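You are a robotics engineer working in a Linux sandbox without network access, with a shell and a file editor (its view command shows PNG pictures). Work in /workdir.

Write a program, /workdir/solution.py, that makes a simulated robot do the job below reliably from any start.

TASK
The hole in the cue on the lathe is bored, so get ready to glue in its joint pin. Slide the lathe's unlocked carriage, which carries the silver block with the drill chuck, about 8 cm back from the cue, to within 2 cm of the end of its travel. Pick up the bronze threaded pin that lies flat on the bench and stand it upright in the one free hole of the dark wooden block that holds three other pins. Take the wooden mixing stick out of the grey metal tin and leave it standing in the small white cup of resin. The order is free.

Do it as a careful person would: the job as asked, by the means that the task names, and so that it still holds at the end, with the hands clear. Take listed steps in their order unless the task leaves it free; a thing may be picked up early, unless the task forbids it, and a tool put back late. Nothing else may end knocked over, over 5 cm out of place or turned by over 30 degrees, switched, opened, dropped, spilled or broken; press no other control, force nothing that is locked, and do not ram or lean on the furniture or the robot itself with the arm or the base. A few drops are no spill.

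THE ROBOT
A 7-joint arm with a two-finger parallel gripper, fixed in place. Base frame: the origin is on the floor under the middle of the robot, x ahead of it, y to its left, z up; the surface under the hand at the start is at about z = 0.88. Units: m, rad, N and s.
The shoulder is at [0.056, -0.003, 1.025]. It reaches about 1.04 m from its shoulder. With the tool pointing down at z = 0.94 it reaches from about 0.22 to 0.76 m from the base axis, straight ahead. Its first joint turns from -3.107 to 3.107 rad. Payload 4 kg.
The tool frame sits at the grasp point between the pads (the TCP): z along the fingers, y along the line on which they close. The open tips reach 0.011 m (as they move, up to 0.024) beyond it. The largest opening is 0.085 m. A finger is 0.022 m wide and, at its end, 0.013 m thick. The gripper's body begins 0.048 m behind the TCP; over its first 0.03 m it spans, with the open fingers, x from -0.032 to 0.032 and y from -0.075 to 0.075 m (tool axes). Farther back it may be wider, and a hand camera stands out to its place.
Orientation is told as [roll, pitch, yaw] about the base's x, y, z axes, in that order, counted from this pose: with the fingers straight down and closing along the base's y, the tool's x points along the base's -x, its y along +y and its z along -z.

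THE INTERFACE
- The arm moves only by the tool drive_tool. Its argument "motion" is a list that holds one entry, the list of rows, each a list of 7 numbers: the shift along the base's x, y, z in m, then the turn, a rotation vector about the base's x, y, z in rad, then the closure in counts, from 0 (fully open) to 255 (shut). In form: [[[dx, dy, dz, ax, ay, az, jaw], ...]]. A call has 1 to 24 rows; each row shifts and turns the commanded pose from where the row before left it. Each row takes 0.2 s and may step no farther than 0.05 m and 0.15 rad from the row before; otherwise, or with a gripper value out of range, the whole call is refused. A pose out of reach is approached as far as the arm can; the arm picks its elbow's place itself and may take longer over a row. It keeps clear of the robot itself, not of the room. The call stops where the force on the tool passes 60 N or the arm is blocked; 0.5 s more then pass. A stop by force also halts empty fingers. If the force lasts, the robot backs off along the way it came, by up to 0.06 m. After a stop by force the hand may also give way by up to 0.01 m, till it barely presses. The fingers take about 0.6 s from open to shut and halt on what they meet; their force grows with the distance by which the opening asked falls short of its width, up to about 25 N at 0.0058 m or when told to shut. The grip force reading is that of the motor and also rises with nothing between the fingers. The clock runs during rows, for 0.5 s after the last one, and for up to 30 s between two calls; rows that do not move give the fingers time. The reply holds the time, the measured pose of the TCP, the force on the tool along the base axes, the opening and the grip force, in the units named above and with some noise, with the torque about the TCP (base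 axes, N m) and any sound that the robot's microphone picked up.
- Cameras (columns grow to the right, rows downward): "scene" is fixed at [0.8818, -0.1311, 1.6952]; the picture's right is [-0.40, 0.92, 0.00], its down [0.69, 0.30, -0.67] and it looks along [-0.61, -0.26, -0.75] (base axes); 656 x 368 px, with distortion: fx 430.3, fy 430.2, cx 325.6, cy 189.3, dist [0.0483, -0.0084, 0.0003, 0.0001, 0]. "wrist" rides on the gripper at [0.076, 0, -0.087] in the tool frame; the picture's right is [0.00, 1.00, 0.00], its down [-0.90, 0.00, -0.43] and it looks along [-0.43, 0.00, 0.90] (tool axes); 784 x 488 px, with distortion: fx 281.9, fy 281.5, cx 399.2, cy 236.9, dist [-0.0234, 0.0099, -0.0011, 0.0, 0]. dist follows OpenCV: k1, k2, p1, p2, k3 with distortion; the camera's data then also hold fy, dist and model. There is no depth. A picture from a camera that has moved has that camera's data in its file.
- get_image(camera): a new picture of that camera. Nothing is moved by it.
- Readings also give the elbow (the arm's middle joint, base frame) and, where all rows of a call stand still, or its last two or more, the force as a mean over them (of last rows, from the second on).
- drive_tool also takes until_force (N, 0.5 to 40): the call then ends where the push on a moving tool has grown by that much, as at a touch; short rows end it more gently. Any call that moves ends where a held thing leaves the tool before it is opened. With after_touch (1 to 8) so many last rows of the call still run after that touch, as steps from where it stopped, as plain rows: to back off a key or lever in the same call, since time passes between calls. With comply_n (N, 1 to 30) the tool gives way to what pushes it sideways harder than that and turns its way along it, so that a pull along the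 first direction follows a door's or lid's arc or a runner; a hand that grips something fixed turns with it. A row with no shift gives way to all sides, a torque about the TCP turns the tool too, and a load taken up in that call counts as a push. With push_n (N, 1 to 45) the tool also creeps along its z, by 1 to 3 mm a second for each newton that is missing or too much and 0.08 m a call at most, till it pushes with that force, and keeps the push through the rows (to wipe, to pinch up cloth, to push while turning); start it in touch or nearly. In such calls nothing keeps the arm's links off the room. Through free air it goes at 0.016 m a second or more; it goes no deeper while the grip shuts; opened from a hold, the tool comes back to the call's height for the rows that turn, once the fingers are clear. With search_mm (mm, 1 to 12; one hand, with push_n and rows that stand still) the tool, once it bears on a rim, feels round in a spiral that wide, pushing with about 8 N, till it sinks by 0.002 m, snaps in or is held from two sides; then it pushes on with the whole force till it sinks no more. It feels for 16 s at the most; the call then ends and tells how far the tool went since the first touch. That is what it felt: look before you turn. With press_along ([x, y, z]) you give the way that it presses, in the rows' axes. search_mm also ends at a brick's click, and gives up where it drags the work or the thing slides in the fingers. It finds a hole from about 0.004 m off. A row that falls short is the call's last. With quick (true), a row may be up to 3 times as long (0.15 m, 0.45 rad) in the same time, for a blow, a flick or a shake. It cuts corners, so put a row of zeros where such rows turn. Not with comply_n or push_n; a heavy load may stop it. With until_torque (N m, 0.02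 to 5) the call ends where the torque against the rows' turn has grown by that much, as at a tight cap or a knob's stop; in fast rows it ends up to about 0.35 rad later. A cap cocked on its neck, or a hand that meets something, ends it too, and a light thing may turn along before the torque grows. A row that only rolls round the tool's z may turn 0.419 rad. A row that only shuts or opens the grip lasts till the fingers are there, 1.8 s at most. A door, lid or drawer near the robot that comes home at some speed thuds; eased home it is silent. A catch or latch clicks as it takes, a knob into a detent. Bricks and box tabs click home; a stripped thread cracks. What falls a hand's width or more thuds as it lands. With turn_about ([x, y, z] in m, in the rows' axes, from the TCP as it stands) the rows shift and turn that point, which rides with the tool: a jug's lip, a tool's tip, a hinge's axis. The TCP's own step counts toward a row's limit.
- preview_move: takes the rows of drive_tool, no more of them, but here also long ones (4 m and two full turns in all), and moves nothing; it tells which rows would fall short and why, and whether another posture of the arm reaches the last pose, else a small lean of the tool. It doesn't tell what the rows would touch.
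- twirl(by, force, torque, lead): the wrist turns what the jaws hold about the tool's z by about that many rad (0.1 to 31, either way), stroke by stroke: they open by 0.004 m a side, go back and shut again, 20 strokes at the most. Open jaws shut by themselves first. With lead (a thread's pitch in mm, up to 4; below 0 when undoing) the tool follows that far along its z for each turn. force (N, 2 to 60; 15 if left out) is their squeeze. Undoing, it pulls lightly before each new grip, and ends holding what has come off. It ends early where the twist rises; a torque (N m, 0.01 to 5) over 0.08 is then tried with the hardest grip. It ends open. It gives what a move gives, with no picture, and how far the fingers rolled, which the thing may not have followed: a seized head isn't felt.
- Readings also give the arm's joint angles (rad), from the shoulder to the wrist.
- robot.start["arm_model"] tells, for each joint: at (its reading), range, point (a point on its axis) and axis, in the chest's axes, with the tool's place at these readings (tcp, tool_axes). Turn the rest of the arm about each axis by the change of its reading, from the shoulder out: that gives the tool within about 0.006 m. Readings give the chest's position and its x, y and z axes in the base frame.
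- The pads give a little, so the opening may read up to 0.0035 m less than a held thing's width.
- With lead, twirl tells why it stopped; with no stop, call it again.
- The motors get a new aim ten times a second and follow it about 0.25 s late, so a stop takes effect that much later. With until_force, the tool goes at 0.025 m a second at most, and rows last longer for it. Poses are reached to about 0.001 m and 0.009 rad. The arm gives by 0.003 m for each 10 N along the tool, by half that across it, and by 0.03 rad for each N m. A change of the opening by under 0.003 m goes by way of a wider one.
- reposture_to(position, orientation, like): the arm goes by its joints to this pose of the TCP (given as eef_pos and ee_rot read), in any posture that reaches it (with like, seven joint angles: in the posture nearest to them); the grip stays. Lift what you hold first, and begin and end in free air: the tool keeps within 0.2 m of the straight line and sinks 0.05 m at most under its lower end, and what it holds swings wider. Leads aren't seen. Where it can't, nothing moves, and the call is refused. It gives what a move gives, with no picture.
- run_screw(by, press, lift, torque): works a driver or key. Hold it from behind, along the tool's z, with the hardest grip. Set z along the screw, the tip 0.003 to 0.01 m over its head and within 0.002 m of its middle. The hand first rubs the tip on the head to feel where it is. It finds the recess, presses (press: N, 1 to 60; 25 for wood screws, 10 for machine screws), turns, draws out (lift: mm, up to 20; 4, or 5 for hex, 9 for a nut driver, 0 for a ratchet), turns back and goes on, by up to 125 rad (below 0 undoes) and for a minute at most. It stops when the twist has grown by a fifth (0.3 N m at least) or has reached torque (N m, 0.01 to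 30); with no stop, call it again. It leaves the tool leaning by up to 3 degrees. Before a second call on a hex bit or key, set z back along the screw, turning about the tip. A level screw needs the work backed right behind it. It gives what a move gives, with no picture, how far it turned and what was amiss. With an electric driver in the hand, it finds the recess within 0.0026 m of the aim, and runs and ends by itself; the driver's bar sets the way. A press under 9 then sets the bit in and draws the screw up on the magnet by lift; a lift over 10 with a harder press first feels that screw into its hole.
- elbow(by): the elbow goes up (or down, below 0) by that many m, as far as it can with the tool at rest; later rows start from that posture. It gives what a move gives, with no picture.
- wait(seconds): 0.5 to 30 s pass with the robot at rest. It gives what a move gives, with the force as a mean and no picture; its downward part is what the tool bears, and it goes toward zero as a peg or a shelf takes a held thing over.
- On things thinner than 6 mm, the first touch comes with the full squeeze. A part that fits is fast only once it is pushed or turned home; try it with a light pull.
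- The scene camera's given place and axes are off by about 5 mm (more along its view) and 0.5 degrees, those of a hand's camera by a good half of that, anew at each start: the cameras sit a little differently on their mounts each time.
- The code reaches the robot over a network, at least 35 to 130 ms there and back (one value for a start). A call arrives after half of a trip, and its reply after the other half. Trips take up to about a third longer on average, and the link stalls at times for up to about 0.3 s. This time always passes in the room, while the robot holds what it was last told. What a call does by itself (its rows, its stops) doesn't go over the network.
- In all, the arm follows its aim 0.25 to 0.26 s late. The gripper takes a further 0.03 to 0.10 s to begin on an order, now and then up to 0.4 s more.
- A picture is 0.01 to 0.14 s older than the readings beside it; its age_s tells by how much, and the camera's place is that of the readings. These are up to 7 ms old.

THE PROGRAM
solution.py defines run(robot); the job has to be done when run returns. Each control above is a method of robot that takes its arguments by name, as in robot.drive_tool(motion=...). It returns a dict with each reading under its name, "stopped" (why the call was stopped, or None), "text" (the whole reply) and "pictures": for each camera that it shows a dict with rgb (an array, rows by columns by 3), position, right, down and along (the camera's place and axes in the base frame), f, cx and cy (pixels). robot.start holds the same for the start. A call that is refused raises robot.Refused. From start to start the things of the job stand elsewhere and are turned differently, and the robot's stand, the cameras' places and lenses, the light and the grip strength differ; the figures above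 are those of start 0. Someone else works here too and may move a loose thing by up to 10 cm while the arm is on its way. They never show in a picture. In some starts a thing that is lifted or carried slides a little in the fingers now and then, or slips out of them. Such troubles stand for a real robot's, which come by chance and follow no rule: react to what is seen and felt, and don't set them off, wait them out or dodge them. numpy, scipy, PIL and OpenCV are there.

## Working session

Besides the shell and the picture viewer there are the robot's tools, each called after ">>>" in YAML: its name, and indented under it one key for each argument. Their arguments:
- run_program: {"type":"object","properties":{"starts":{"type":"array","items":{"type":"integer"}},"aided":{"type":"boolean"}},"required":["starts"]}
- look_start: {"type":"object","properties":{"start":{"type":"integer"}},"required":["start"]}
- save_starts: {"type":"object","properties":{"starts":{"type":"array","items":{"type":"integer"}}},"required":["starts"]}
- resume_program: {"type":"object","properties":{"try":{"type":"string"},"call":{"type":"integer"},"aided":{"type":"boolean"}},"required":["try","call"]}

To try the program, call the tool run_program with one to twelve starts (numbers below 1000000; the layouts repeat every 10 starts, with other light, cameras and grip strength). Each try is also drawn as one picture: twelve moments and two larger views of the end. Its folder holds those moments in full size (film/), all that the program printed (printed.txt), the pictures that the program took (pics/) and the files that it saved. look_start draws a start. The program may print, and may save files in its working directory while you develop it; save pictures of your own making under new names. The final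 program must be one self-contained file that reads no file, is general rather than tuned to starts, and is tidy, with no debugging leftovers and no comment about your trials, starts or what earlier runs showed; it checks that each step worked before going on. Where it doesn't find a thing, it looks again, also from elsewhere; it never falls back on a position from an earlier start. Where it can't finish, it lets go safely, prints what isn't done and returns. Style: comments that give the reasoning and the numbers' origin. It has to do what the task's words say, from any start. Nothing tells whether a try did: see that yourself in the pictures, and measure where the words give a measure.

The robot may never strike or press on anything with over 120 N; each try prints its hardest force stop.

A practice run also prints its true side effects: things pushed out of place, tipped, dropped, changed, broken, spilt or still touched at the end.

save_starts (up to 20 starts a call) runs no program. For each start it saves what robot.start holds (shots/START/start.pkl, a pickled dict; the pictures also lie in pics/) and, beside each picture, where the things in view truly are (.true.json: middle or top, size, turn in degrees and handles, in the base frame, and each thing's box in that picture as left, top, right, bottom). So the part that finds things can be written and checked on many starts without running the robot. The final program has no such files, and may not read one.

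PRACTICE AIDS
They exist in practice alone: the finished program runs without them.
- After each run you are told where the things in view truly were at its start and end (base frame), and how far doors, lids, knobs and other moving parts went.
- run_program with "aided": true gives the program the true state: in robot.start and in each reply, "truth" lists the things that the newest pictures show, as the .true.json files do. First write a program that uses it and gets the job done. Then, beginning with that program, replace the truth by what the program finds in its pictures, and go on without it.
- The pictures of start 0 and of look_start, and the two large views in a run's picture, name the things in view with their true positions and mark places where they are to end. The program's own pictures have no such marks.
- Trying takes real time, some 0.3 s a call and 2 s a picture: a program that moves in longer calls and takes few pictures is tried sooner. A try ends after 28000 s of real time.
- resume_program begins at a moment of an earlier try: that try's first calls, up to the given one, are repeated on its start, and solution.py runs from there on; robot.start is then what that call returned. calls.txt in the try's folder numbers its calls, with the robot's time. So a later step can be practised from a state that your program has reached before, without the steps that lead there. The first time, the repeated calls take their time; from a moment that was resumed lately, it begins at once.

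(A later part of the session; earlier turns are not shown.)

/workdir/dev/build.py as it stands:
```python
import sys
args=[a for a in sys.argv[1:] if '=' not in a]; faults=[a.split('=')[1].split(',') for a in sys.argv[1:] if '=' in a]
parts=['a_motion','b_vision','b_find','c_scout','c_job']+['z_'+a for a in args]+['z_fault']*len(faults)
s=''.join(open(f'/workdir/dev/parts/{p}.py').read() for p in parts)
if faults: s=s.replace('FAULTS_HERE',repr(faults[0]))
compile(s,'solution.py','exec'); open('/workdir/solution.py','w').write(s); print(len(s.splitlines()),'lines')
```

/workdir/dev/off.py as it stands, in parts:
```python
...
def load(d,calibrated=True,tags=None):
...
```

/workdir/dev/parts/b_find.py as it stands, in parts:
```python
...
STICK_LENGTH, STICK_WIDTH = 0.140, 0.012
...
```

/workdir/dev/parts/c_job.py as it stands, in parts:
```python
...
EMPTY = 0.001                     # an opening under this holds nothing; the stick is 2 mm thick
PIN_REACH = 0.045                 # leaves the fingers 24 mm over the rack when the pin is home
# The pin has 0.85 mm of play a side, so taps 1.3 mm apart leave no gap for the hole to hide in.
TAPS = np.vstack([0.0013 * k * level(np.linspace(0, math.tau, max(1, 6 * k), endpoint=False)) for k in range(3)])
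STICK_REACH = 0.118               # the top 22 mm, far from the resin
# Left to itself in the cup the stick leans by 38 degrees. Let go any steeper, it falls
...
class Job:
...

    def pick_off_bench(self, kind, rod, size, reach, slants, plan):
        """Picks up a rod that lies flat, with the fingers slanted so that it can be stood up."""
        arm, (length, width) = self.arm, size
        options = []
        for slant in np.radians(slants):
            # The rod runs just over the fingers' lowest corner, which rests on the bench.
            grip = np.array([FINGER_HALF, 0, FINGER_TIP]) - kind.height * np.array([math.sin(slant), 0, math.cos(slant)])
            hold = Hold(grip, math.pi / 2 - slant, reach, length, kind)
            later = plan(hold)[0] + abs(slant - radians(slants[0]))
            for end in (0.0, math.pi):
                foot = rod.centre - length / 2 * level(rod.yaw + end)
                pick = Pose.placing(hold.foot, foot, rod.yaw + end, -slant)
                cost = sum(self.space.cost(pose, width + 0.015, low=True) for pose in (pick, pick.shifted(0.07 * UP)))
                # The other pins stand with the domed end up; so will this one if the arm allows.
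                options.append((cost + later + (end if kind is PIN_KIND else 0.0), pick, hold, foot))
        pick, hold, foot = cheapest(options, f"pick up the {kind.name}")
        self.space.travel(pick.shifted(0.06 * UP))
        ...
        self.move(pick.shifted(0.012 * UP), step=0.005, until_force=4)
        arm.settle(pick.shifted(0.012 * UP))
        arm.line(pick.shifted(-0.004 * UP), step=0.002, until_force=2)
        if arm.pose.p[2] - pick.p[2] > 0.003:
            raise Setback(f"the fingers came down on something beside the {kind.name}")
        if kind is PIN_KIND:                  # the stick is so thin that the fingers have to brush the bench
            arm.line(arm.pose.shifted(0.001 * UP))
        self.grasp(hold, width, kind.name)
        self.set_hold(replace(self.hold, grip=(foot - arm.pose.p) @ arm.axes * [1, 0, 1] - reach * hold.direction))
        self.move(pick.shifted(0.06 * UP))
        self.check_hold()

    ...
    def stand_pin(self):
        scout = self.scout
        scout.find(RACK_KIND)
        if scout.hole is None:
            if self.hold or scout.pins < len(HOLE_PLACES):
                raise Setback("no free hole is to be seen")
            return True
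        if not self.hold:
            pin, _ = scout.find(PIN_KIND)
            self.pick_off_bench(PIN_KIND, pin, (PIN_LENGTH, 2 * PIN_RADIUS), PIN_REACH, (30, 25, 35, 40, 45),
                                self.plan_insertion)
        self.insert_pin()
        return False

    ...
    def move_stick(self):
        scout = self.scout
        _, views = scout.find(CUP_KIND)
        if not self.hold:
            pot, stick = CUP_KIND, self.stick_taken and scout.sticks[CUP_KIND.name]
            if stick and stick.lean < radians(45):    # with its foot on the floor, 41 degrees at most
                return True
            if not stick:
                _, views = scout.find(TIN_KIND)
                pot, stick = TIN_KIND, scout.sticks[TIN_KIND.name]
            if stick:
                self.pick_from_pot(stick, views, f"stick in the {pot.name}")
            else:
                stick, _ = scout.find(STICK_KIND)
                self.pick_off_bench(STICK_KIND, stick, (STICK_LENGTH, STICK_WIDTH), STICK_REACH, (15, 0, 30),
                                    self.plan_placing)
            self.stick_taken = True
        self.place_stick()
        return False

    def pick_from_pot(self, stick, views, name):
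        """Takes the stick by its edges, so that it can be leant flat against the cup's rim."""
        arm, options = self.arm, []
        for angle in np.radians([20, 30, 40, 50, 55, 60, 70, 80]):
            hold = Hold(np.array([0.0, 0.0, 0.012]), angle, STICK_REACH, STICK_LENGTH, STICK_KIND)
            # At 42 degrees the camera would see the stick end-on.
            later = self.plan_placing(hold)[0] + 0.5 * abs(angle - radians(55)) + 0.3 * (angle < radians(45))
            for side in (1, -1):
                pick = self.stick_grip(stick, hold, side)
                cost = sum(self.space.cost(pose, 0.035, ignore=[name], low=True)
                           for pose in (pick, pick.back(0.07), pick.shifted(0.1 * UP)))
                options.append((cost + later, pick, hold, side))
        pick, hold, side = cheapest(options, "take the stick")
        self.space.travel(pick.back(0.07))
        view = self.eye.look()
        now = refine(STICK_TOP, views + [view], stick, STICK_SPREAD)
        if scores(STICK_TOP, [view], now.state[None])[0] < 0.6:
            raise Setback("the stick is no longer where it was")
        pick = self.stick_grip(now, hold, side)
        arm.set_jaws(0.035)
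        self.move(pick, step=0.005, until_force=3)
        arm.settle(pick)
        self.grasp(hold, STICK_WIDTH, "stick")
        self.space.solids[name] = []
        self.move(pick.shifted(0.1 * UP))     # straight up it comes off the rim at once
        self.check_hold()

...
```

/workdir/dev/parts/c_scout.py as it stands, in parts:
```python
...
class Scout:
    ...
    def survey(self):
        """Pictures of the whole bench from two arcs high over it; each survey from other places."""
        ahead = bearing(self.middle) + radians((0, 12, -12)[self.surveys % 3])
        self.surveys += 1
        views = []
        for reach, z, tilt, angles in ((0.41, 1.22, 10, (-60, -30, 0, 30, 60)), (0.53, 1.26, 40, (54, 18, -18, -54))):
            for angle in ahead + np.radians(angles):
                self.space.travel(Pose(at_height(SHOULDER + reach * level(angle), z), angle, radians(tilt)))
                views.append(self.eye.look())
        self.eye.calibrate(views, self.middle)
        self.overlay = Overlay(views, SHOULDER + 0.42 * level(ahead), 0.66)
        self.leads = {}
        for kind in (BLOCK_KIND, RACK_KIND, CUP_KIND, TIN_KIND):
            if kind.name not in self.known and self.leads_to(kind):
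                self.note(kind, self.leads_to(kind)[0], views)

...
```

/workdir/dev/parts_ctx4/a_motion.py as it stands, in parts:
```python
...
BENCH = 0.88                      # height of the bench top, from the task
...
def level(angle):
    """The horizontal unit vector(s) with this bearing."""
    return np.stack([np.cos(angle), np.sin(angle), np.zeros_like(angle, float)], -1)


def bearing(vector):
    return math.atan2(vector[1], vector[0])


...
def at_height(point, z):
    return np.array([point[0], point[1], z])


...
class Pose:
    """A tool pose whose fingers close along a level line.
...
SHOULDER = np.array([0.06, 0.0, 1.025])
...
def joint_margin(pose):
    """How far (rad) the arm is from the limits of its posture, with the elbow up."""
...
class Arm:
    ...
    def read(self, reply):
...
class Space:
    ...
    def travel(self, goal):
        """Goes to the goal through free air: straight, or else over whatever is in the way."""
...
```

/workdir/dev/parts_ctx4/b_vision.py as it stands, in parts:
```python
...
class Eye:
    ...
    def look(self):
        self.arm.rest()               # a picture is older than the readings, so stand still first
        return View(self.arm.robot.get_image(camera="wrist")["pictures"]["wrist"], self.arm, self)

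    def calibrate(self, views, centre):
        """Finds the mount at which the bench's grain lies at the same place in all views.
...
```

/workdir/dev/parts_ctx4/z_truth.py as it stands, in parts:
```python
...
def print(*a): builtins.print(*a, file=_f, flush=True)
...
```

```bash
cd /workdir; cat > dev/t30.py <<'EOF'
import sys; sys.path.insert(0,'dev')
from off import *
for d in sorted(glob.glob('runs/021_*')+glob.glob('runs/020_*')):
    L=pickle.load(open(d+'/views.pkl','rb')); sc=L[0]['scene']; a=np.array(sc['along']); p=np.array(sc['position']); m=p+a*(BENCH-p[2])/a[2]
    print(d[-3:],round(math.degrees(bearing(m))),[[round(joint_margin(Pose(at_height(SHOULDER+r*level(bearing(m)+radians(x+o)),z),bearing(m)+radians(x+o),radians(t))),2) for o in (0,12)] for r,z,t,x in ((0.41,1.22,10,60),(0.53,1.26,40,54),(0.41,1.22,10,-72))])
EOF
python dev/t30.py
```

```text
t40 -69 [[0.38, 0.38], [0.35, 0.35], [0.38, 0.38]]
t49 20 [[np.float64(-0.12), np.float64(-0.36)], [np.float64(-0.0), np.float64(-0.23)], [0.38, 0.38]]
141 -64 [[0.38, 0.38], [0.35, 0.35], [0.38, 0.38]]
242 8 [[np.float64(0.1), np.float64(-0.12)], [np.float64(0.2), np.float64(0.0)], [0.38, 0.38]]
343 -38 [[0.38, 0.38], [0.35, 0.35], [0.38, 0.38]]
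444 -34 [[0.38, 0.38], [0.35, 0.35], [0.38, 0.38]]
545 -48 [[0.38, 0.38], [0.35, 0.35], [0.38, 0.38]]
646 25 [[np.float64(-0.23), np.float64(-0.47)], [np.float64(-0.1), np.float64(-0.33)], [0.38, 0.38]]
747 -27 [[0.38, 0.38], [0.35, 0.35], [0.38, 0.38]]
848 7 [[np.float64(0.13), np.float64(-0.09)], [np.float64(0.22), np.float64(0.03)], [0.38, 0.38]]
```

```bash
cd /workdir; python - <<'EOF'
p='/workdir/dev/parts/c_scout.py'; s=open(p).read()
a=s.index("        ahead = bearing(self.middle) + radians((0, 12, -12)"); b=s.index("        self.eye.calibrate(views, self.middle)")
s=s[:a]+'''        ahead = bearing(self.middle) + radians((0, 20, -20)[self.surveys % 3])
        self.surveys += 1
        views = []
        for reach, z, tilt, sweep, count in ((0.41, 1.22, 10, 60, 5), (0.53, 1.26, 40, -54, 4)):
            poses = [Pose(at_height(SHOULDER + reach * level(angle), z), angle, radians(tilt))
                     for angle in ahead + np.radians(np.linspace(-sweep, sweep, 61))]
            poses = [pose for pose in poses if joint_margin(pose) > 0.05]      # far left the mast is in the way
            for k in np.linspace(0, len(poses) - 1, count):
                self.space.travel(poses[round(k)])
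                views.append(self.eye.look())
'''+s[b:]
open(p,'w').write(s)
p='/workdir/dev/parts/c_job.py'; s=open(p).read()
s=s.replace("def pick_off_bench(self, kind, rod, size, reach, slants, plan):","def pick_off_bench(self, kind, rod, size, reaches, slants, plan):")
s=s.replace('''"""Picks up a rod that lies flat, with the fingers slanted so that it can be stood up."""''','''"""Picks up a rod that lies flat, with the fingers slanted so that it can be stood up.

        The first of the reaches and of the slants is the best; the others get round what stands near.
        """''')
s=s.replace("        for slant in np.radians(slants):\n","        for slant, reach in itertools.product(np.radians(slants), reaches):\n")
s=s.replace("later = plan(hold)[0] + abs(slant - radians(slants[0]))","later = plan(hold)[0] + abs(slant - radians(slants[0])) + (reach != reaches[0])")
s=s.replace("* [1, 0, 1] - reach * hold.direction))","* [1, 0, 1] - hold.reach * hold.direction))")
s=s.replace("PIN_REACH = 0.045                 # leaves the fingers 24 mm over the rack when the pin is home","PIN_REACHES = (0.045, 0.06)       # the first leaves the fingers 24 mm over the rack when the pin is home")
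s=s.replace("STICK_REACH = 0.118               # the top 22 mm, far from the resin","STICK_REACHES = (0.118, 0.09)     # the first is 22 mm from the top, far from the resin")
s=s.replace("PIN_REACH, (30","PIN_REACHES, (30").replace("STICK_REACH, (15","STICK_REACHES, (15").replace("angle, STICK_REACH, STICK_LENGTH","angle, STICK_REACHES[0], STICK_LENGTH")
open(p,'w').write(s)
EOF
grep -n "_REACH\b" dev/parts/c_job.py; python dev/build.py log "f=miss1,miss2,move bronze pin,move pin block,move resin cup,move tin"
```

```text
1420 lines
```

>>> run_program:
  starts: [66,61]

```text
start 66: the program ran to its end; ended at 529 s after 265 calls; force stops 0; side effects: none; picture: runs/025_start66/film.png
truly, at the start (base frame, m): lathe carriage middle [0.469, 0.718, 0.966], slid to 0.08 (shut 0.0, open 0.11); bronze joint pin middle [0.438, 0.04, 0.885], turned 90.0 degrees; free hole of the pin block top [0.46, 0.239, 0.887], turned 0.0 degrees; wooden mixing stick middle [0.682, 0.33, 0.953], turned 90.0 degrees; mixing cup middle [0.332, 0.009, 0.905], turned 0.0 degrees; brass joint pin middle [0.46, 0.213, 0.926], turned 0.0 degrees; steel joint pin middle [0.46, 0.187, 0.926], turned 0.0 degrees; steel joint pin middle [0.46, 0.161, 0.926], turned 0.0 degrees; drilled pin block middle [0.46, 0.2, 0.894], turned 0.0 degrees; readout on-off button middle [0.442, 0.625, 1.017], slid to -0.0 (shut 0.0, open 0.002); clamp jaw middle [0.472, 0.604, 1.02], turned to -0.3 degrees (shut -25.0, open 20.0); readout unit button middle [0.451, 0.625, 1.017], slid to -0.0 (shut 0.0, open 0.002); readout zero button middle [0.46, 0.625, 1.017], slid to -0.0 (shut 0.0, open 0.002); spring clamp middle [0.472, 0.604, 0.995], turned -73.0 degrees
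truly, at the end (base frame, m): lathe carriage middle [0.469, 0.638, 0.966], slid to 0.0003 (shut 0.0, open 0.11); bronze joint pin middle [0.46, 0.239, 0.926], turned 40.0 degrees; free hole of the pin block top [0.46, 0.239, 0.887], turned 0.0 degrees; wooden mixing stick middle [0.332, 0.039, 0.94], turned 179.0 degrees; mixing cup middle [0.332, 0.009, 0.905], turned 1.0 degrees; steel joint pin middle [0.46, 0.161, 0.926], turned 0.0 degrees; steel joint pin middle [0.46, 0.187, 0.926], turned 0.0 degrees; brass joint pin middle [0.46, 0.213, 0.926], turned 0.0 degrees; drilled pin block middle [0.46, 0.2, 0.894], turned 0.0 degrees; felt buffing pad middle [0.63, 0.04, 0.902], turned 0.0 degrees; cork sanding block middle [0.64, 0.17, 0.893], turned 75.0 degrees; paper towel middle [0.702, -0.211, 0.886]
truly, parts that move: lathe carriage slides from 0 (shut) to 110 (open) mm: 80 at the start, 0.1 to 80 on the way, 0.3 at the end; readout on-off button slides from 0 (shut) to 2 (open) mm: -0 at the start, -0 to -0 on the way, -0 at the end; clamp jaw turns from -25 (shut) to 20 (open) degrees: -0.3 at the start, -0.3 to -0.3 on the way, -0.3 at the end; readout unit button slides from 0 (shut) to 2 (open) mm: -0 at the start, -0 to -0 on the way, -0 at the end; readout zero button slides from 0 (shut) to 2 (open) mm: -0 at the start, -0 to -0 on the way, -0 at the end; clamp jaw turns from -25 (shut) to 20 (open) degrees: -0.3 at the start, -0.3 to -0.2 on the way, -0.2 at the end; clamp jaw turns from -23 (shut) to 20 (open) degrees: -0.9 at the start, -0.9 to -0.9 on the way, -0.9 at the end; three-wing lock knob turns from 0 (shut) to 120 (open) degrees: 0 at the start, 0 to 0 on the way, 0 at the end
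setback: the bronze pin is no longer where it was
setback: the pin did not go in
setback: the pin did not go in
Done: the pin in its hole.
Done: the carriage slid back.
setback: the stick is no longer where it was
Done: the stick in the resin.

start 61: the program ran to its end; ended at 577 s after 284 calls; force stops 0; side effects: none; picture: runs/025_start61/film.png
truly, at the start (base frame, m): lathe carriage middle [0.556, 0.106, 0.966], slid to 0.08 (shut 0.0, open 0.11); bronze joint pin middle [0.055, -0.352, 0.885], turned 45.0 degrees; free hole of the pin block top [0.212, -0.227, 0.887], turned -45.0 degrees; wooden mixing stick middle [0.433, -0.32, 0.953], turned 45.0 degrees; mixing cup middle [-0.002, -0.431, 0.905], turned 140.0 degrees; readout on-off button middle [0.471, 0.059, 1.017], slid to -0.0 (shut 0.0, open 0.002); clamp jaw middle [0.478, 0.023, 1.02], turned to -0.3 degrees (shut -25.0, open 20.0); readout unit button middle [0.478, 0.053, 1.017], slid to -0.0 (shut 0.0, open 0.002); readout zero button middle [0.484, 0.046, 1.017], slid to -0.0 (shut 0.0, open 0.002); spring clamp middle [0.478, 0.022, 0.995], turned -118.0 degrees; three-wing lock knob middle [0.543, 0.071, 1.091], turned to 0.0 degrees (shut 0.0, open 120.0); carriage thumbscrew middle [0.509, 0.12, 1.024], turned to 90.0 degrees (shut 0.0, open 120.0); cross slide middle [0.54, 0.079, 1.032], slid to -0.0 (shut 0.0, open 0.008); clamp jaw middle [0.54, -0.033, 1.012], turned to -0.9 degrees (shut -23.0, open 20.0); wooden shim middle [0.549, -0.008, 1.0], turned -45.0 degrees; spring clamp middle [0.54, -0.034, 0.992], turned -112.0 degrees
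truly, at the end (base frame, m): lathe carriage middle [0.5, 0.05, 0.966], slid to 0.0004 (shut 0.0, open 0.11); bronze joint pin middle [0.212, -0.227, 0.926], turned -92.0 degrees; free hole of the pin block top [0.212, -0.227, 0.887], turned -45.0 degrees; wooden mixing stick middle [-0.01, -0.46, 0.94], turned -16.0 degrees; mixing cup middle [-0.002, -0.431, 0.905], turned 140.0 degrees; steel joint pin middle [0.156, -0.282, 0.926], turned -45.0 degrees; steel joint pin middle [0.175, -0.264, 0.926], turned -45.0 degrees; brass joint pin middle [0.193, -0.245, 0.926], turned -45.0 degrees; drilled pin block middle [0.184, -0.255, 0.894], turned -45.0 degrees; felt buffing pad middle [0.191, -0.488, 0.902], turned -45.0 degrees; cork sanding block middle [0.29, -0.403, 0.893], turned 30.0 degrees; wax tin lid middle [0.198, -0.636, 0.905], turned -45.0 degrees; paper towel middle [0.064, -0.717, 0.886]; tin of cue wax middle [0.198, -0.636, 0.892], turned -45.0 degrees
truly, parts that move: lathe carriage slides from 0 (shut) to 110 (open) mm: 80 at the start, 0 to 80 on the way, 0.4 at the end; readout on-off button slides from 0 (shut) to 2 (open) mm: -0 at the start, -0 to -0 on the way, -0 at the end; clamp jaw turns from -25 (shut) to 20 (open) degrees: -0.3 at the start, -0.3 to -0.2 on the way, -0.2 at the end; readout unit button slides from 0 (shut) to 2 (open) mm: -0 at the start, -0 to -0 on the way, -0 at the end; readout zero button slides from 0 (shut) to 2 (open) mm: -0 at the start, -0 to -0 on the way, -0 at the end; three-wing lock knob turns from 0 (shut) to 120 (open) degrees: 0 at the start, 0 to 0 on the way, 0 at the end; carriage thumbscrew turns from 0 (shut) to 120 (open) degrees: 90 at the start, 90 to 90 on the way, 90 at the end; cross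 slide slides from 0 (shut) to 8 (open) mm: -0 at the start, -0 to -0 on the way, -0 at the end
setback: the bronze pin is no longer where it was
setback: the pin did not go in
setback: the pin did not go in
Done: the pin in its hole.
Done: the carriage slid back.
setback: the fingers missed the stick
Done: the stick in the resin.
```

```bash
cd /workdir && ls && ls dev dev/parts && wc -l dev/parts/* && ls -d runs/* 2>/dev/null | tail -20
```

```text
dev
pics
runs
shots
solution.py
start0
dev:
all_scene_a.png
all_scene_b.png
all_wrist_a.png
all_wrist_b.png
base.py
build.py
cases_pin.pkl
cases_stick.pkl
exp_stick.py
kin.py
logs.sh
m1.png
m2.png
mont.py
o1.txt
o2.txt
off.py
parts
parts_ctx4
show.py
t1.py
t10.py
t11.py
t12.py
t13.py
t14.py
t15.py
t16.py
t17.py
t18.py
t19.py
t2.py
t20.py
t21.py
t22.py
t23.py
t24.py
t25.py
t26.py
t27.py
t28.py
t29.py
t3.py
t30.py
t4.py
t5.py
t6.py
t7.py
t8.py
t9.py
t_cal.py
t_cal2.py
tab.py
tab2.py
tab3.py
viz.py
z.png

dev/parts:
a_motion.py
b_find.py
b_stub.py
b_vision.py
c_job.py
c_scout.py
old_c_job.py
z_data.py
z_dbg.py
z_fault.py
z_log.py
z_truth.py
  298 dev/parts/a_motion.py
  296 dev/parts/b_find.py
   29 dev/parts/b_stub.py
  160 dev/parts/b_vision.py
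  403 dev/parts/c_job.py
  130 dev/parts/c_scout.py
  257 dev/parts/old_c_job.py
   46 dev/parts/z_data.py
    9 dev/parts/z_dbg.py
   33 dev/parts/z_fault.py
  100 dev/parts/z_log.py
   70 dev/parts/z_truth.py
 1831 total
runs/020_start40
runs/020_start49
runs/021_start141
runs/021_start242
runs/021_start343
runs/021_start444
runs/021_start545
runs/021_start646
runs/021_start747
runs/021_start848
runs/022_start50
runs/022_start53
runs/023_start62
runs/023_start67
runs/023_start70
runs/024_start54
runs/024_start56
runs/024_start58
runs/025_start61
runs/025_start66
```

```bash
cd /workdir && cat dev/parts/a_motion.py dev/parts/b_vision.py
```

```text
"""Get ready to glue the joint pin into a cue.

Three steps: stand the bronze pin in the free hole of the pin block, slide the
lathe's carriage back, and move the mixing stick from its tin into the resin cup.
Everything is found in the hand camera's pictures, looked at again just before it
is touched, and checked afterwards. Units are m, rad and N, in the base frame.
"""
import copy
import itertools
import math
from dataclasses import dataclass, replace
from math import radians

import cv2
import numpy as np
from scipy.optimize import least_squares
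from scipy.spatial.transform import Rotation

UP = np.array([0.0, 0.0, 1.0])
BENCH = 0.88                      # height of the bench top, from the task


class Setback(Exception):
    """A step did not go as expected; the job looks again and starts it anew."""


# ------------------------------------------------------------------ geometry

def level(angle):
    """The horizontal unit vector(s) with this bearing."""
    return np.stack([np.cos(angle), np.sin(angle), np.zeros_like(angle, float)], -1)


def bearing(vector):
    return math.atan2(vector[1], vector[0])


def unit(vector):
    return vector / np.linalg.norm(vector, axis=-1, keepdims=True)


def wrap(angle):
    return (angle + math.pi) % math.tau - math.pi


def at_height(point, z):
    return np.array([point[0], point[1], z])


def apart(a, b):
    """Horizontal distance."""
    return math.hypot(a[0] - b[0], a[1] - b[1])


@dataclass
class Pose:
    """A tool pose whose fingers close along a level line.

    yaw is the bearing of the hand's camera side. A positive tilt swings the
    fingers that way, so that the camera rides on top.
    """
    p: np.ndarray
    yaw: float
    tilt: float

    @property
    def axes(self):
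        ahead, c, s = level(self.yaw), math.cos(self.tilt), math.sin(self.tilt)
        return np.column_stack([c * ahead + s * UP, -level(self.yaw + math.pi / 2), s * ahead - c * UP])

    @classmethod
    def placing(cls, tool_point, target, yaw, tilt):
        """The pose that brings a point of the tool frame to the target."""
        return cls(target - cls(target, yaw, tilt).axes @ tool_point, yaw, tilt)

    def shifted(self, shift):
        return replace(self, p=self.p + shift)

    def back(self, distance):
        return self.shifted(-distance * self.axes[:, 2])


@dataclass
class Solid:
    """An obstacle: an upright box with rounded corners that stands on the bench."""
    centre: np.ndarray
    top: float
    radius: float = 0.0
    half: tuple = (0.0, 0.0)
    yaw: float = 0.0

    def gap(self, points):
        offset = points - self.centre
        along = np.abs(offset @ level(self.yaw)) - self.half[0]
        across = np.abs(offset @ level(self.yaw + math.pi / 2)) - self.half[1]
        side = np.hypot(along.clip(0), across.clip(0)) + np.maximum(along, across).clip(None, 0) - self.radius
        above = points[:, 2] - self.top
        return (np.hypot(side.clip(0), above.clip(0)) + np.maximum(side, above).clip(None, 0)).min()


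# ------------------------------------------------------------------- the arm

# Link lengths and joint limits as robot.start["arm_model"] gives them.
SHOULDER = np.array([0.06, 0.0, 1.025])
UPPER_ARM, FOREARM, HAND = 0.421, 0.314, 0.310
ELBOW_LIMIT, WRIST_LIMIT, ROLL_LIMIT = 2.53, 2.04, 3.05
MAST_HEAD = np.array([-0.02, 0.16, 1.525])   # on the robot's own stand
TOOL_AT_ZERO = np.diag([-1.0, 1.0, -1.0])    # the tool's axes where ee_rot reads zero
OPEN = 0.085
FINGER_TIP = 0.024                # how far nearly shut fingers reach beyond the TCP
FINGER_HALF = 0.011               # half of a finger's width


def box_points(x, y, z, spacing):
    """A grid of points that fills the box with these (low, high) bounds."""
    ticks = [np.linspace(a, b, math.ceil((b - a) / spacing) + 1) for a, b in (x, y, z)]
    return np.stack(np.meshgrid(*ticks), -1).reshape(-1, 3)


# The hand's shape in the tool frame: the body as the task gives it, the rest
# measured in the scene camera's pictures.
HAND_BODY = np.vstack([
    box_points((-0.032, 0.032), (-0.040, 0.040), (-0.100, -0.048), 0.017),   # palm
    box_points((-0.018, 0.018), (-0.075, 0.075), (-0.100, -0.040), 0.018),   # knuckles
    box_points((0.066, 0.092), (-0.013, 0.013), (-0.122, -0.085), 0.013),    # camera
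    box_points((-0.056, 0.066), (-0.030, 0.030), (-0.125, -0.100), 0.025),   # its mount
    box_points((0.037, 0.080), (-0.046, 0.046), (-0.175, -0.135), 0.024),    # sensor module
    box_points((-0.042, 0.042), (-0.042, 0.042), (-0.360, -0.125), 0.030),   # wrist
])


def finger_points(opening):
    pad = box_points((-FINGER_HALF, FINGER_HALF), (0.0, 0.013), (-0.015, FINGER_TIP), 0.008)
    link = box_points((-0.013, 0.013), (0.0, 0.028), (-0.040, -0.020), 0.014)
    finger = np.vstack([pad, link]) + [0.0, opening / 2, 0.0]
    return np.vstack([finger, finger * [1, -1, 1]])


def wrist_offset(pose):
    return pose.p - HAND * pose.axes[:, 2] - SHOULDER


def relative_yaw(pose):
    """The yaw against the arm's own bearing: about what the last joint reads."""
    return wrap(pose.yaw - bearing(wrist_offset(pose)))


def joint_margin(pose):
    """How far (rad) the arm is from the limits of its posture, with the elbow up."""
    wrist = wrist_offset(pose)
    span = np.linalg.norm(wrist)
    cos_elbow = (span ** 2 - UPPER_ARM ** 2 - FOREARM ** 2) / (2 * UPPER_ARM * FOREARM)
    if abs(cos_elbow) >= 1:
        return -1.0
    elbow = math.acos(cos_elbow)
    slope = math.asin(wrist[2] / span) - math.asin(UPPER_ARM * math.sin(elbow) / span)
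    forearm = math.cos(slope) * level(bearing(wrist)) + math.sin(slope) * UP
    bend = math.acos(np.clip(forearm @ pose.axes[:, 2], -1, 1))
    to_head = MAST_HEAD - SHOULDER - wrist
    head_gap = np.linalg.norm(to_head - np.clip(to_head @ forearm, -FOREARM, 0) * forearm)
    return min(elbow - 0.25,                       # the last 0.25 rad of stretching gain only 6 mm
               ELBOW_LIMIT - elbow,
               WRIST_LIMIT - bend,
               ROLL_LIMIT - abs(relative_yaw(pose)),
               math.pi / 2 + 0.3 - slope - elbow,  # an upper arm that leans back flips the shoulder
               8 * (head_gap - 0.135))             # the forearm meets the mast's head at 0.135 m


def between(start, goal, step, turn):
    """Poses from start to goal, round the base and never through the last joint's dead zone."""
    first, last = start.p - SHOULDER, goal.p - SHOULDER
    swing = wrap(bearing(last) - bearing(first))
    spin = (relative_yaw(goal) - relative_yaw(start)
            + wrap(bearing(wrist_offset(goal)) - bearing(wrist_offset(start))))
    near, far = math.hypot(*first[:2]), math.hypot(*last[:2])
    length = math.hypot(swing * max(near, far), far - near, last[2] - first[2])
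    count = math.ceil(max(length / step, math.hypot(spin, goal.tilt - start.tilt) / turn, 1))
    return [Pose(SHOULDER + (near + t * (far - near)) * level(bearing(first) + t * swing)
                 + (first[2] + t * (last[2] - first[2])) * UP,
                 start.yaw + t * spin, start.tilt + t * (goal.tilt - start.tilt))
            for t in np.arange(1, count + 1) / count]


class Arm:
    """Moves the tool and keeps the newest readings."""

    def __init__(self, robot):
        self.robot = robot
        self.jaw = 0
        self.read(robot.start)

    def read(self, reply):
        self.axes = Rotation.from_euler("xyz", reply["ee_rot"]).as_matrix() @ TOOL_AT_ZERO
        yaw = math.atan2(self.axes[0, 1], -self.axes[1, 1])
        fingers = self.axes[:, 2]
        self.pose = Pose(np.array(reply["eef_pos"]), yaw, math.atan2(fingers @ level(yaw), -fingers[2]))
        self.elbow = np.array(reply["elbow"])
        self.width = reply["width"]
        self.twisted = abs(reply["joint angles"][2]) > 1      # the upper arm has rolled over
        return reply["stopped"] or ("out of reach" if "out of reach" in reply["text"] else None)

    def drive(self, rows, **options):
        rows = [[*map(float, row), self.jaw] for row in rows]
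        return self.read(self.robot.drive_tool(motion=[rows], **options))

    def rest(self, seconds=0.5):
        self.read(self.robot.wait(seconds=seconds))

    def follow(self, poses, **options):
        """Drives through the poses. Returns why that stopped early, or None."""
        points = [self.pose.p] + [pose.p for pose in poses]
        frames = [self.axes] + [pose.axes for pose in poses]
        rows = [[*(points[i + 1] - points[i]), *Rotation.from_matrix(frames[i + 1] @ frames[i].T).as_rotvec()]
                for i in range(len(poses))]
        for first in range(0, len(rows), 24):
            stopped = self.drive(rows[first:first + 24], **options)
            if stopped:
                return stopped
        return None

    def line(self, goal, step=0.015, **options):
        """A straight move. Returns why it stopped early, or None."""
        start = self.pose
        shift, spin, dip = goal.p - start.p, wrap(goal.yaw - start.yaw), goal.tilt - start.tilt
        count = math.ceil(max(np.linalg.norm(shift) / step, math.hypot(spin, dip) / 0.08, 1))
        return self.follow([Pose(start.p + t * shift, start.yaw + t * spin, start.tilt + t * dip)
                            for t in np.arange(1, count + 1) / count], **options)

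    def settle(self, goal, tolerance=0.0006):
        """Friction in the joints leaves a mm or more after a move; small moves take that out."""
        for _ in range(4):
            if np.linalg.norm(goal.p - self.pose.p) < tolerance:
                break
            self.line(goal)

    def raise_elbow(self):
        """The arm lets its elbow drift sideways, but joint_margin counts on it being up."""
        if abs((self.elbow - SHOULDER) @ level(bearing(wrist_offset(self.pose)) + math.pi / 2)) > 0.05:
            self.read(self.robot.elbow(by=0.15))

    def unwind(self, goal):
        """Goes from free air to the goal by the joints, into the plain elbow-up posture."""
        self.read(self.robot.reposture_to(
            position=goal.p.tolist(),
            orientation=Rotation.from_matrix(goal.axes @ TOOL_AT_ZERO).as_euler("xyz").tolist(),
            like=[bearing(wrist_offset(goal)), 0.2, 0.0, 1.3, 0.0, 1.5, relative_yaw(goal)]))

    def set_jaws(self, opening):
        self.jaw = round(255 * (1 - opening / OPEN))
        self.drive([[0.0] * 6])


# ------------------------------------------------------------ keeping clear

class Space:
    """What the hand has to keep clear of, and moves that do so."""

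    def __init__(self, arm):
        self.arm = arm
        self.solids = {}              # name of a thing -> its solids
        self.load = np.zeros((0, 3))  # points of the thing in the hand, tool frame

    def cost(self, pose, opening, ignore=(), low=False):
        """0 for an easy pose, 1 or more for a tight one, 100 or more for an impossible one.

        Low poses bring the fingers down to their work. In all others the whole
        hand stays above the small things on the bench that have no solids.
        """
        axes = pose.axes
        body = HAND_BODY @ axes.T + pose.p
        fingers = np.vstack([finger_points(opening)] + ([] if low else [self.load])) @ axes.T + pose.p
        hand = np.vstack([body, fingers])
        gap = min([solid.gap(hand) for name, solids in self.solids.items() if name not in ignore
                   for solid in solids] + [body[:, 2].min() - BENCH])
        margin = joint_margin(pose)
        # Sanding blocks, pads and tins of wax stand up to 45 mm high.
        clutter = BENCH + 0.05 - (body if low else hand)[:, 2].min()
        return (max(0.0, 1 - gap / 0.025) ** 2 + max(0.0, 1 - margin / 0.3) ** 2 + max(0.0, clutter / 0.02)
                + 100 * max(0.0, (gap < 0.002) - gap / 0.01 * (gap < 0)) + 100 * (margin < 0.02))

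    def travel(self, goal):
        """Goes to the goal through free air: straight, or else over whatever is in the way."""
        arm, start = self.arm, self.arm.pose
        step, turn = (0.025, 0.08) if len(self.load) else (0.04, 0.12)
        highest = max(start.p[2], goal.p[2])
        ways = [[start, goal]] + [
            [start, replace(start, p=at_height(start.p, z)), replace(goal, p=at_height(goal.p, z)), goal]
            for z in highest + np.array([0.0, 0.03, 0.06, 0.10, 0.15])]
        best = None
        for rank, way in enumerate(ways):
            poses = [pose for a, b in zip(way, way[1:]) for pose in between(a, b, step, turn)]
            cost = max(self.cost(pose, arm.width) for pose in poses) + 0.03 * rank
            if best is None or cost < best[0]:
                best = cost, poses
        stopped = arm.follow(best[1])
        if stopped:
            raise Setback(f"a move stopped: {stopped}")
        arm.raise_elbow()


# -------------------------------------------------------------- the pictures

# The hand camera in the tool frame, as the task gives it: place, then right, down and along.
CAMERA_PLACE = np.array([0.076, 0.0, -0.0873])
CAMERA_AXES = np.array([[0.0, 1.0, 0.0], [-0.9026, 0.0, -0.4305], [-0.4305, 0.0, 0.9026]])
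# Log RGB -> brightness, redness, yellowness. Colour counts double: wood, cork,
# stick and bronze differ more in it than in brightness.
COLOUR_MIX = np.array([[0.3, 0.5, 0.2], [2.0, -2.0, 0.0], [0.0, 1.0, -1.0]], np.float32)
TONE_STEP = np.array([0.8, 0.35, 0.25], np.float32)   # about the bench's difference from white
EDGE_STEP = 0.04                  # log brightness per pixel of an edge that counts half


def blur(image, sigma):
    return cv2.GaussianBlur(image, (0, 0), sigma)


def edge_field(colour, sigma):
    """Edge strength (0 to 1) times the cosine and the sine of twice the edge's direction, and alone."""
    smooth = blur(colour, sigma)
    dx, dy = (cv2.Scharr(smooth, cv2.CV_32F, *order, scale=sigma / 32) for order in ((1, 0), (0, 1)))
    xx, xy, yy = (blur((a * b).sum(-1), 0.7) for a, b in ((dx, dx), (dx, dy), (dy, dy)))
    steepness = np.sqrt(xx + yy) + 1e-6
    return np.dstack([yy - xx, -2 * xy, xx + yy]) / (steepness * (steepness + EDGE_STEP))[..., None]


class View:
    """A picture of the hand camera with the tool's pose at that moment."""

    def __init__(self, picture, arm, eye):
        self.lens = np.array([[picture["f"], 0, picture["cx"]], [0, picture["fy"], picture["cy"]], [0, 0, 1]])
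        self.distortion = np.array(picture["dist"], float)
        self.tool_p, self.tool_axes, self.eye = arm.pose.p, arm.axes, eye
        self.fingers = "shut" if arm.width < 0.04 else "open"
        self.colour = np.log(picture["rgb"].astype(np.float32) + 8) @ COLOUR_MIX.T
        self.edges = {"fine": edge_field(self.colour, 0.8), "coarse": edge_field(self.colour, 2.0)}

    @property
    def place(self):
        return self.tool_p + self.tool_axes @ (CAMERA_PLACE + self.eye.mount[:3])

    @property
    def axes(self):
        return Rotation.from_rotvec(self.eye.mount[3:]).as_matrix() @ CAMERA_AXES @ self.tool_axes.T

    def of_hand(self):
        """The same picture in the tool frame, for what is between the fingers."""
        view = copy.copy(self)
        view.tool_p, view.tool_axes, view.fingers = np.zeros(3), np.eye(3), None
        return view

    def project(self, points):
        """The points' pixels, and whether they are in the picture and clear of the fingers."""
        seen = (points - self.place).astype(np.float32) @ self.axes.T.astype(np.float32)
        depth = seen[..., 2].clip(0.01)
        x, y = (seen[..., 0] / depth).clip(-2, 2), (seen[..., 1] / depth).clip(-2, 2)
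        k1, k2, p1, p2, k3 = self.distortion.tolist()
        (fx, _, cx), (_, fy, cy), _ = self.lens.tolist()
        r2 = x * x + y * y
        radial = 1 + r2 * (k1 + r2 * (k2 + r2 * k3))
        column = cx + fx * (x * radial + 2 * p1 * x * y + p2 * (r2 + 2 * x * x))
        row = cy + fy * (y * radial + p1 * (r2 + 2 * y * y) + 2 * p2 * x * y)
        # The outline of the fingers in the picture, with 12 px to spare for the mount's error.
        aside = np.abs(column - cx)
        free = True
        if self.fingers == "shut":
            free = row < 238 + 0.8 * (aside - 45).clip(0)
        elif self.fingers == "open":
            free = (row < 270 + 0.5 * (aside - 135).clip(0)) | ((aside < 82) & (row < 430))
        height, width = self.colour.shape[:2]
        inside = (column > 2) & (column < width - 3) & (row > 2) & (row < height - 3) & (depth > 0.02)
        return np.stack([column, row], -1), free & inside

    def sample(self, image, points):
        """The image's values at an array of points (rows, columns, 3), and which are valid."""
        pixels, valid = self.project(points)
        return cv2.remap(image, pixels, None, cv2.INTER_LINEAR), valid

    def tones(self, colours):
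        """Colours as differences from the bench's (-1 to 1), and how foreign they are in all (0 to 1)."""
        tones = np.tanh((colours - self.eye.bench_colour) / TONE_STEP)
        return np.dstack([tones, (tones * tones).mean(-1)])

    def on_bench(self, pixels):
        flat = cv2.undistortPoints(pixels.astype(float)[:, None], self.lens, self.distortion)[:, 0]
        rays = np.column_stack([flat, np.ones(len(flat))]) @ self.axes
        return self.place + rays * ((BENCH - self.place[2]) / rays[:, 2:])


def level_grid(centre, reach, cell):
    """A square of points round the centre; x grows with the column and y with the row."""
    ticks = cell * np.arange(-round(reach / cell), round(reach / cell) + 1)
    x, y = np.meshgrid(ticks, ticks)
    return centre + np.dstack([x, y, np.zeros_like(x)])


def peak_offset(around):
    """The sub-pixel place of the peak of a 3 x 3 patch, or None if it is a ridge."""
    slope = np.array([around[1, 2] - around[1, 0], around[2, 1] - around[0, 1]]) / 2
    mixed = (around[2, 2] + around[0, 0] - around[0, 2] - around[2, 0]) / 4
    curve = -np.array([[around[1] @ [1, -2, 1], mixed], [mixed, around[:, 1] @ [1, -2, 1]]])
    return np.linalg.solve(curve, slope) if np.linalg.eigvalsh(curve)[0] > 0.015 else None


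def match_bench(views, centre):
    """Pixels that show the same patch of the bench's grain in two of the views."""
    cell, half, slack = 0.00125, 16, 8
    grid = level_grid(at_height(centre, BENCH), 0.3, cell)
    grain, usable = [], []
    for view in views:
        flat, valid = view.sample(view.colour[..., 0], grid)
        grain.append(blur(flat, 1.0) - blur(flat, 4.0))
        usable.append(cv2.erode(valid.astype(np.uint8), np.ones((2 * (half + slack) + 1,) * 2)))
    spots = range(half + slack, len(grid) - half - slack, 2 * half)
    matches = []
    for a, b in itertools.combinations(range(len(views)), 2):
        pairs = []
        for row, column in itertools.product(spots, spots):
            if usable[a][row, column] and usable[b][row, column]:
                patch, field = (grain[k][row - r:row + r + 1, column - r:column + r + 1]
                                for k, r in ((a, half), (b, half + slack)))
                likeness = cv2.matchTemplate(field, patch, cv2.TM_CCOEFF_NORMED)
                _, best, _, (x, y) = cv2.minMaxLoc(likeness)
                if best > 0.7 and 0 < min(x, y) and max(x, y) < 2 * slack:
                    offset = peak_offset(likeness[y - 1:y + 2, x - 1:x + 2])
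                    if offset is not None:
                        pairs.append([grid[row, column], grid[row, column] + cell * np.r_[offset + [x, y] - slack, 0]])
        if pairs:
            pairs = np.array(pairs)
            matches.append((views[a], views[a].project(pairs[:, 0])[0], views[b], views[b].project(pairs[:, 1])[0]))
    return matches


class Eye:
    """Takes pictures and knows how the camera really sits on the hand."""

    def __init__(self, arm):
        self.arm = arm
        self.mount = np.zeros(6)      # shift and turn against the given mount
        self.bench_colour = np.zeros(3, np.float32)

    def look(self):
        self.arm.rest()               # a picture is older than the readings, so stand still first
        return View(self.arm.robot.get_image(camera="wrist")["pictures"]["wrist"], self.arm, self)

    def calibrate(self, views, centre):
        """Finds the mount at which the bench's grain lies at the same place in all views.

        As given it is off by some 3 mm and 0.3 degrees; the pin has under 1 mm of play.
        """
        def misfit(mount):
            self.mount = mount
            gaps = [(a.on_bench(in_a) - b.on_bench(in_b))[:, :2].ravel() / 0.0003 for a, in_a, b, in_b in matches]
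            return np.concatenate(gaps + [mount / np.repeat([0.003, 0.006], 3)])

        matches = match_bench(views, centre)
        self.mount = least_squares(misfit, self.mount, loss="cauchy", x_scale=0.001, max_nfev=25).x
        samples = [view.sample(view.colour, level_grid(at_height(centre, BENCH), 0.15, 0.01)) for view in views]
        self.bench_colour = np.median(np.vstack([colours[valid] for colours, valid in samples]), axis=0)
```

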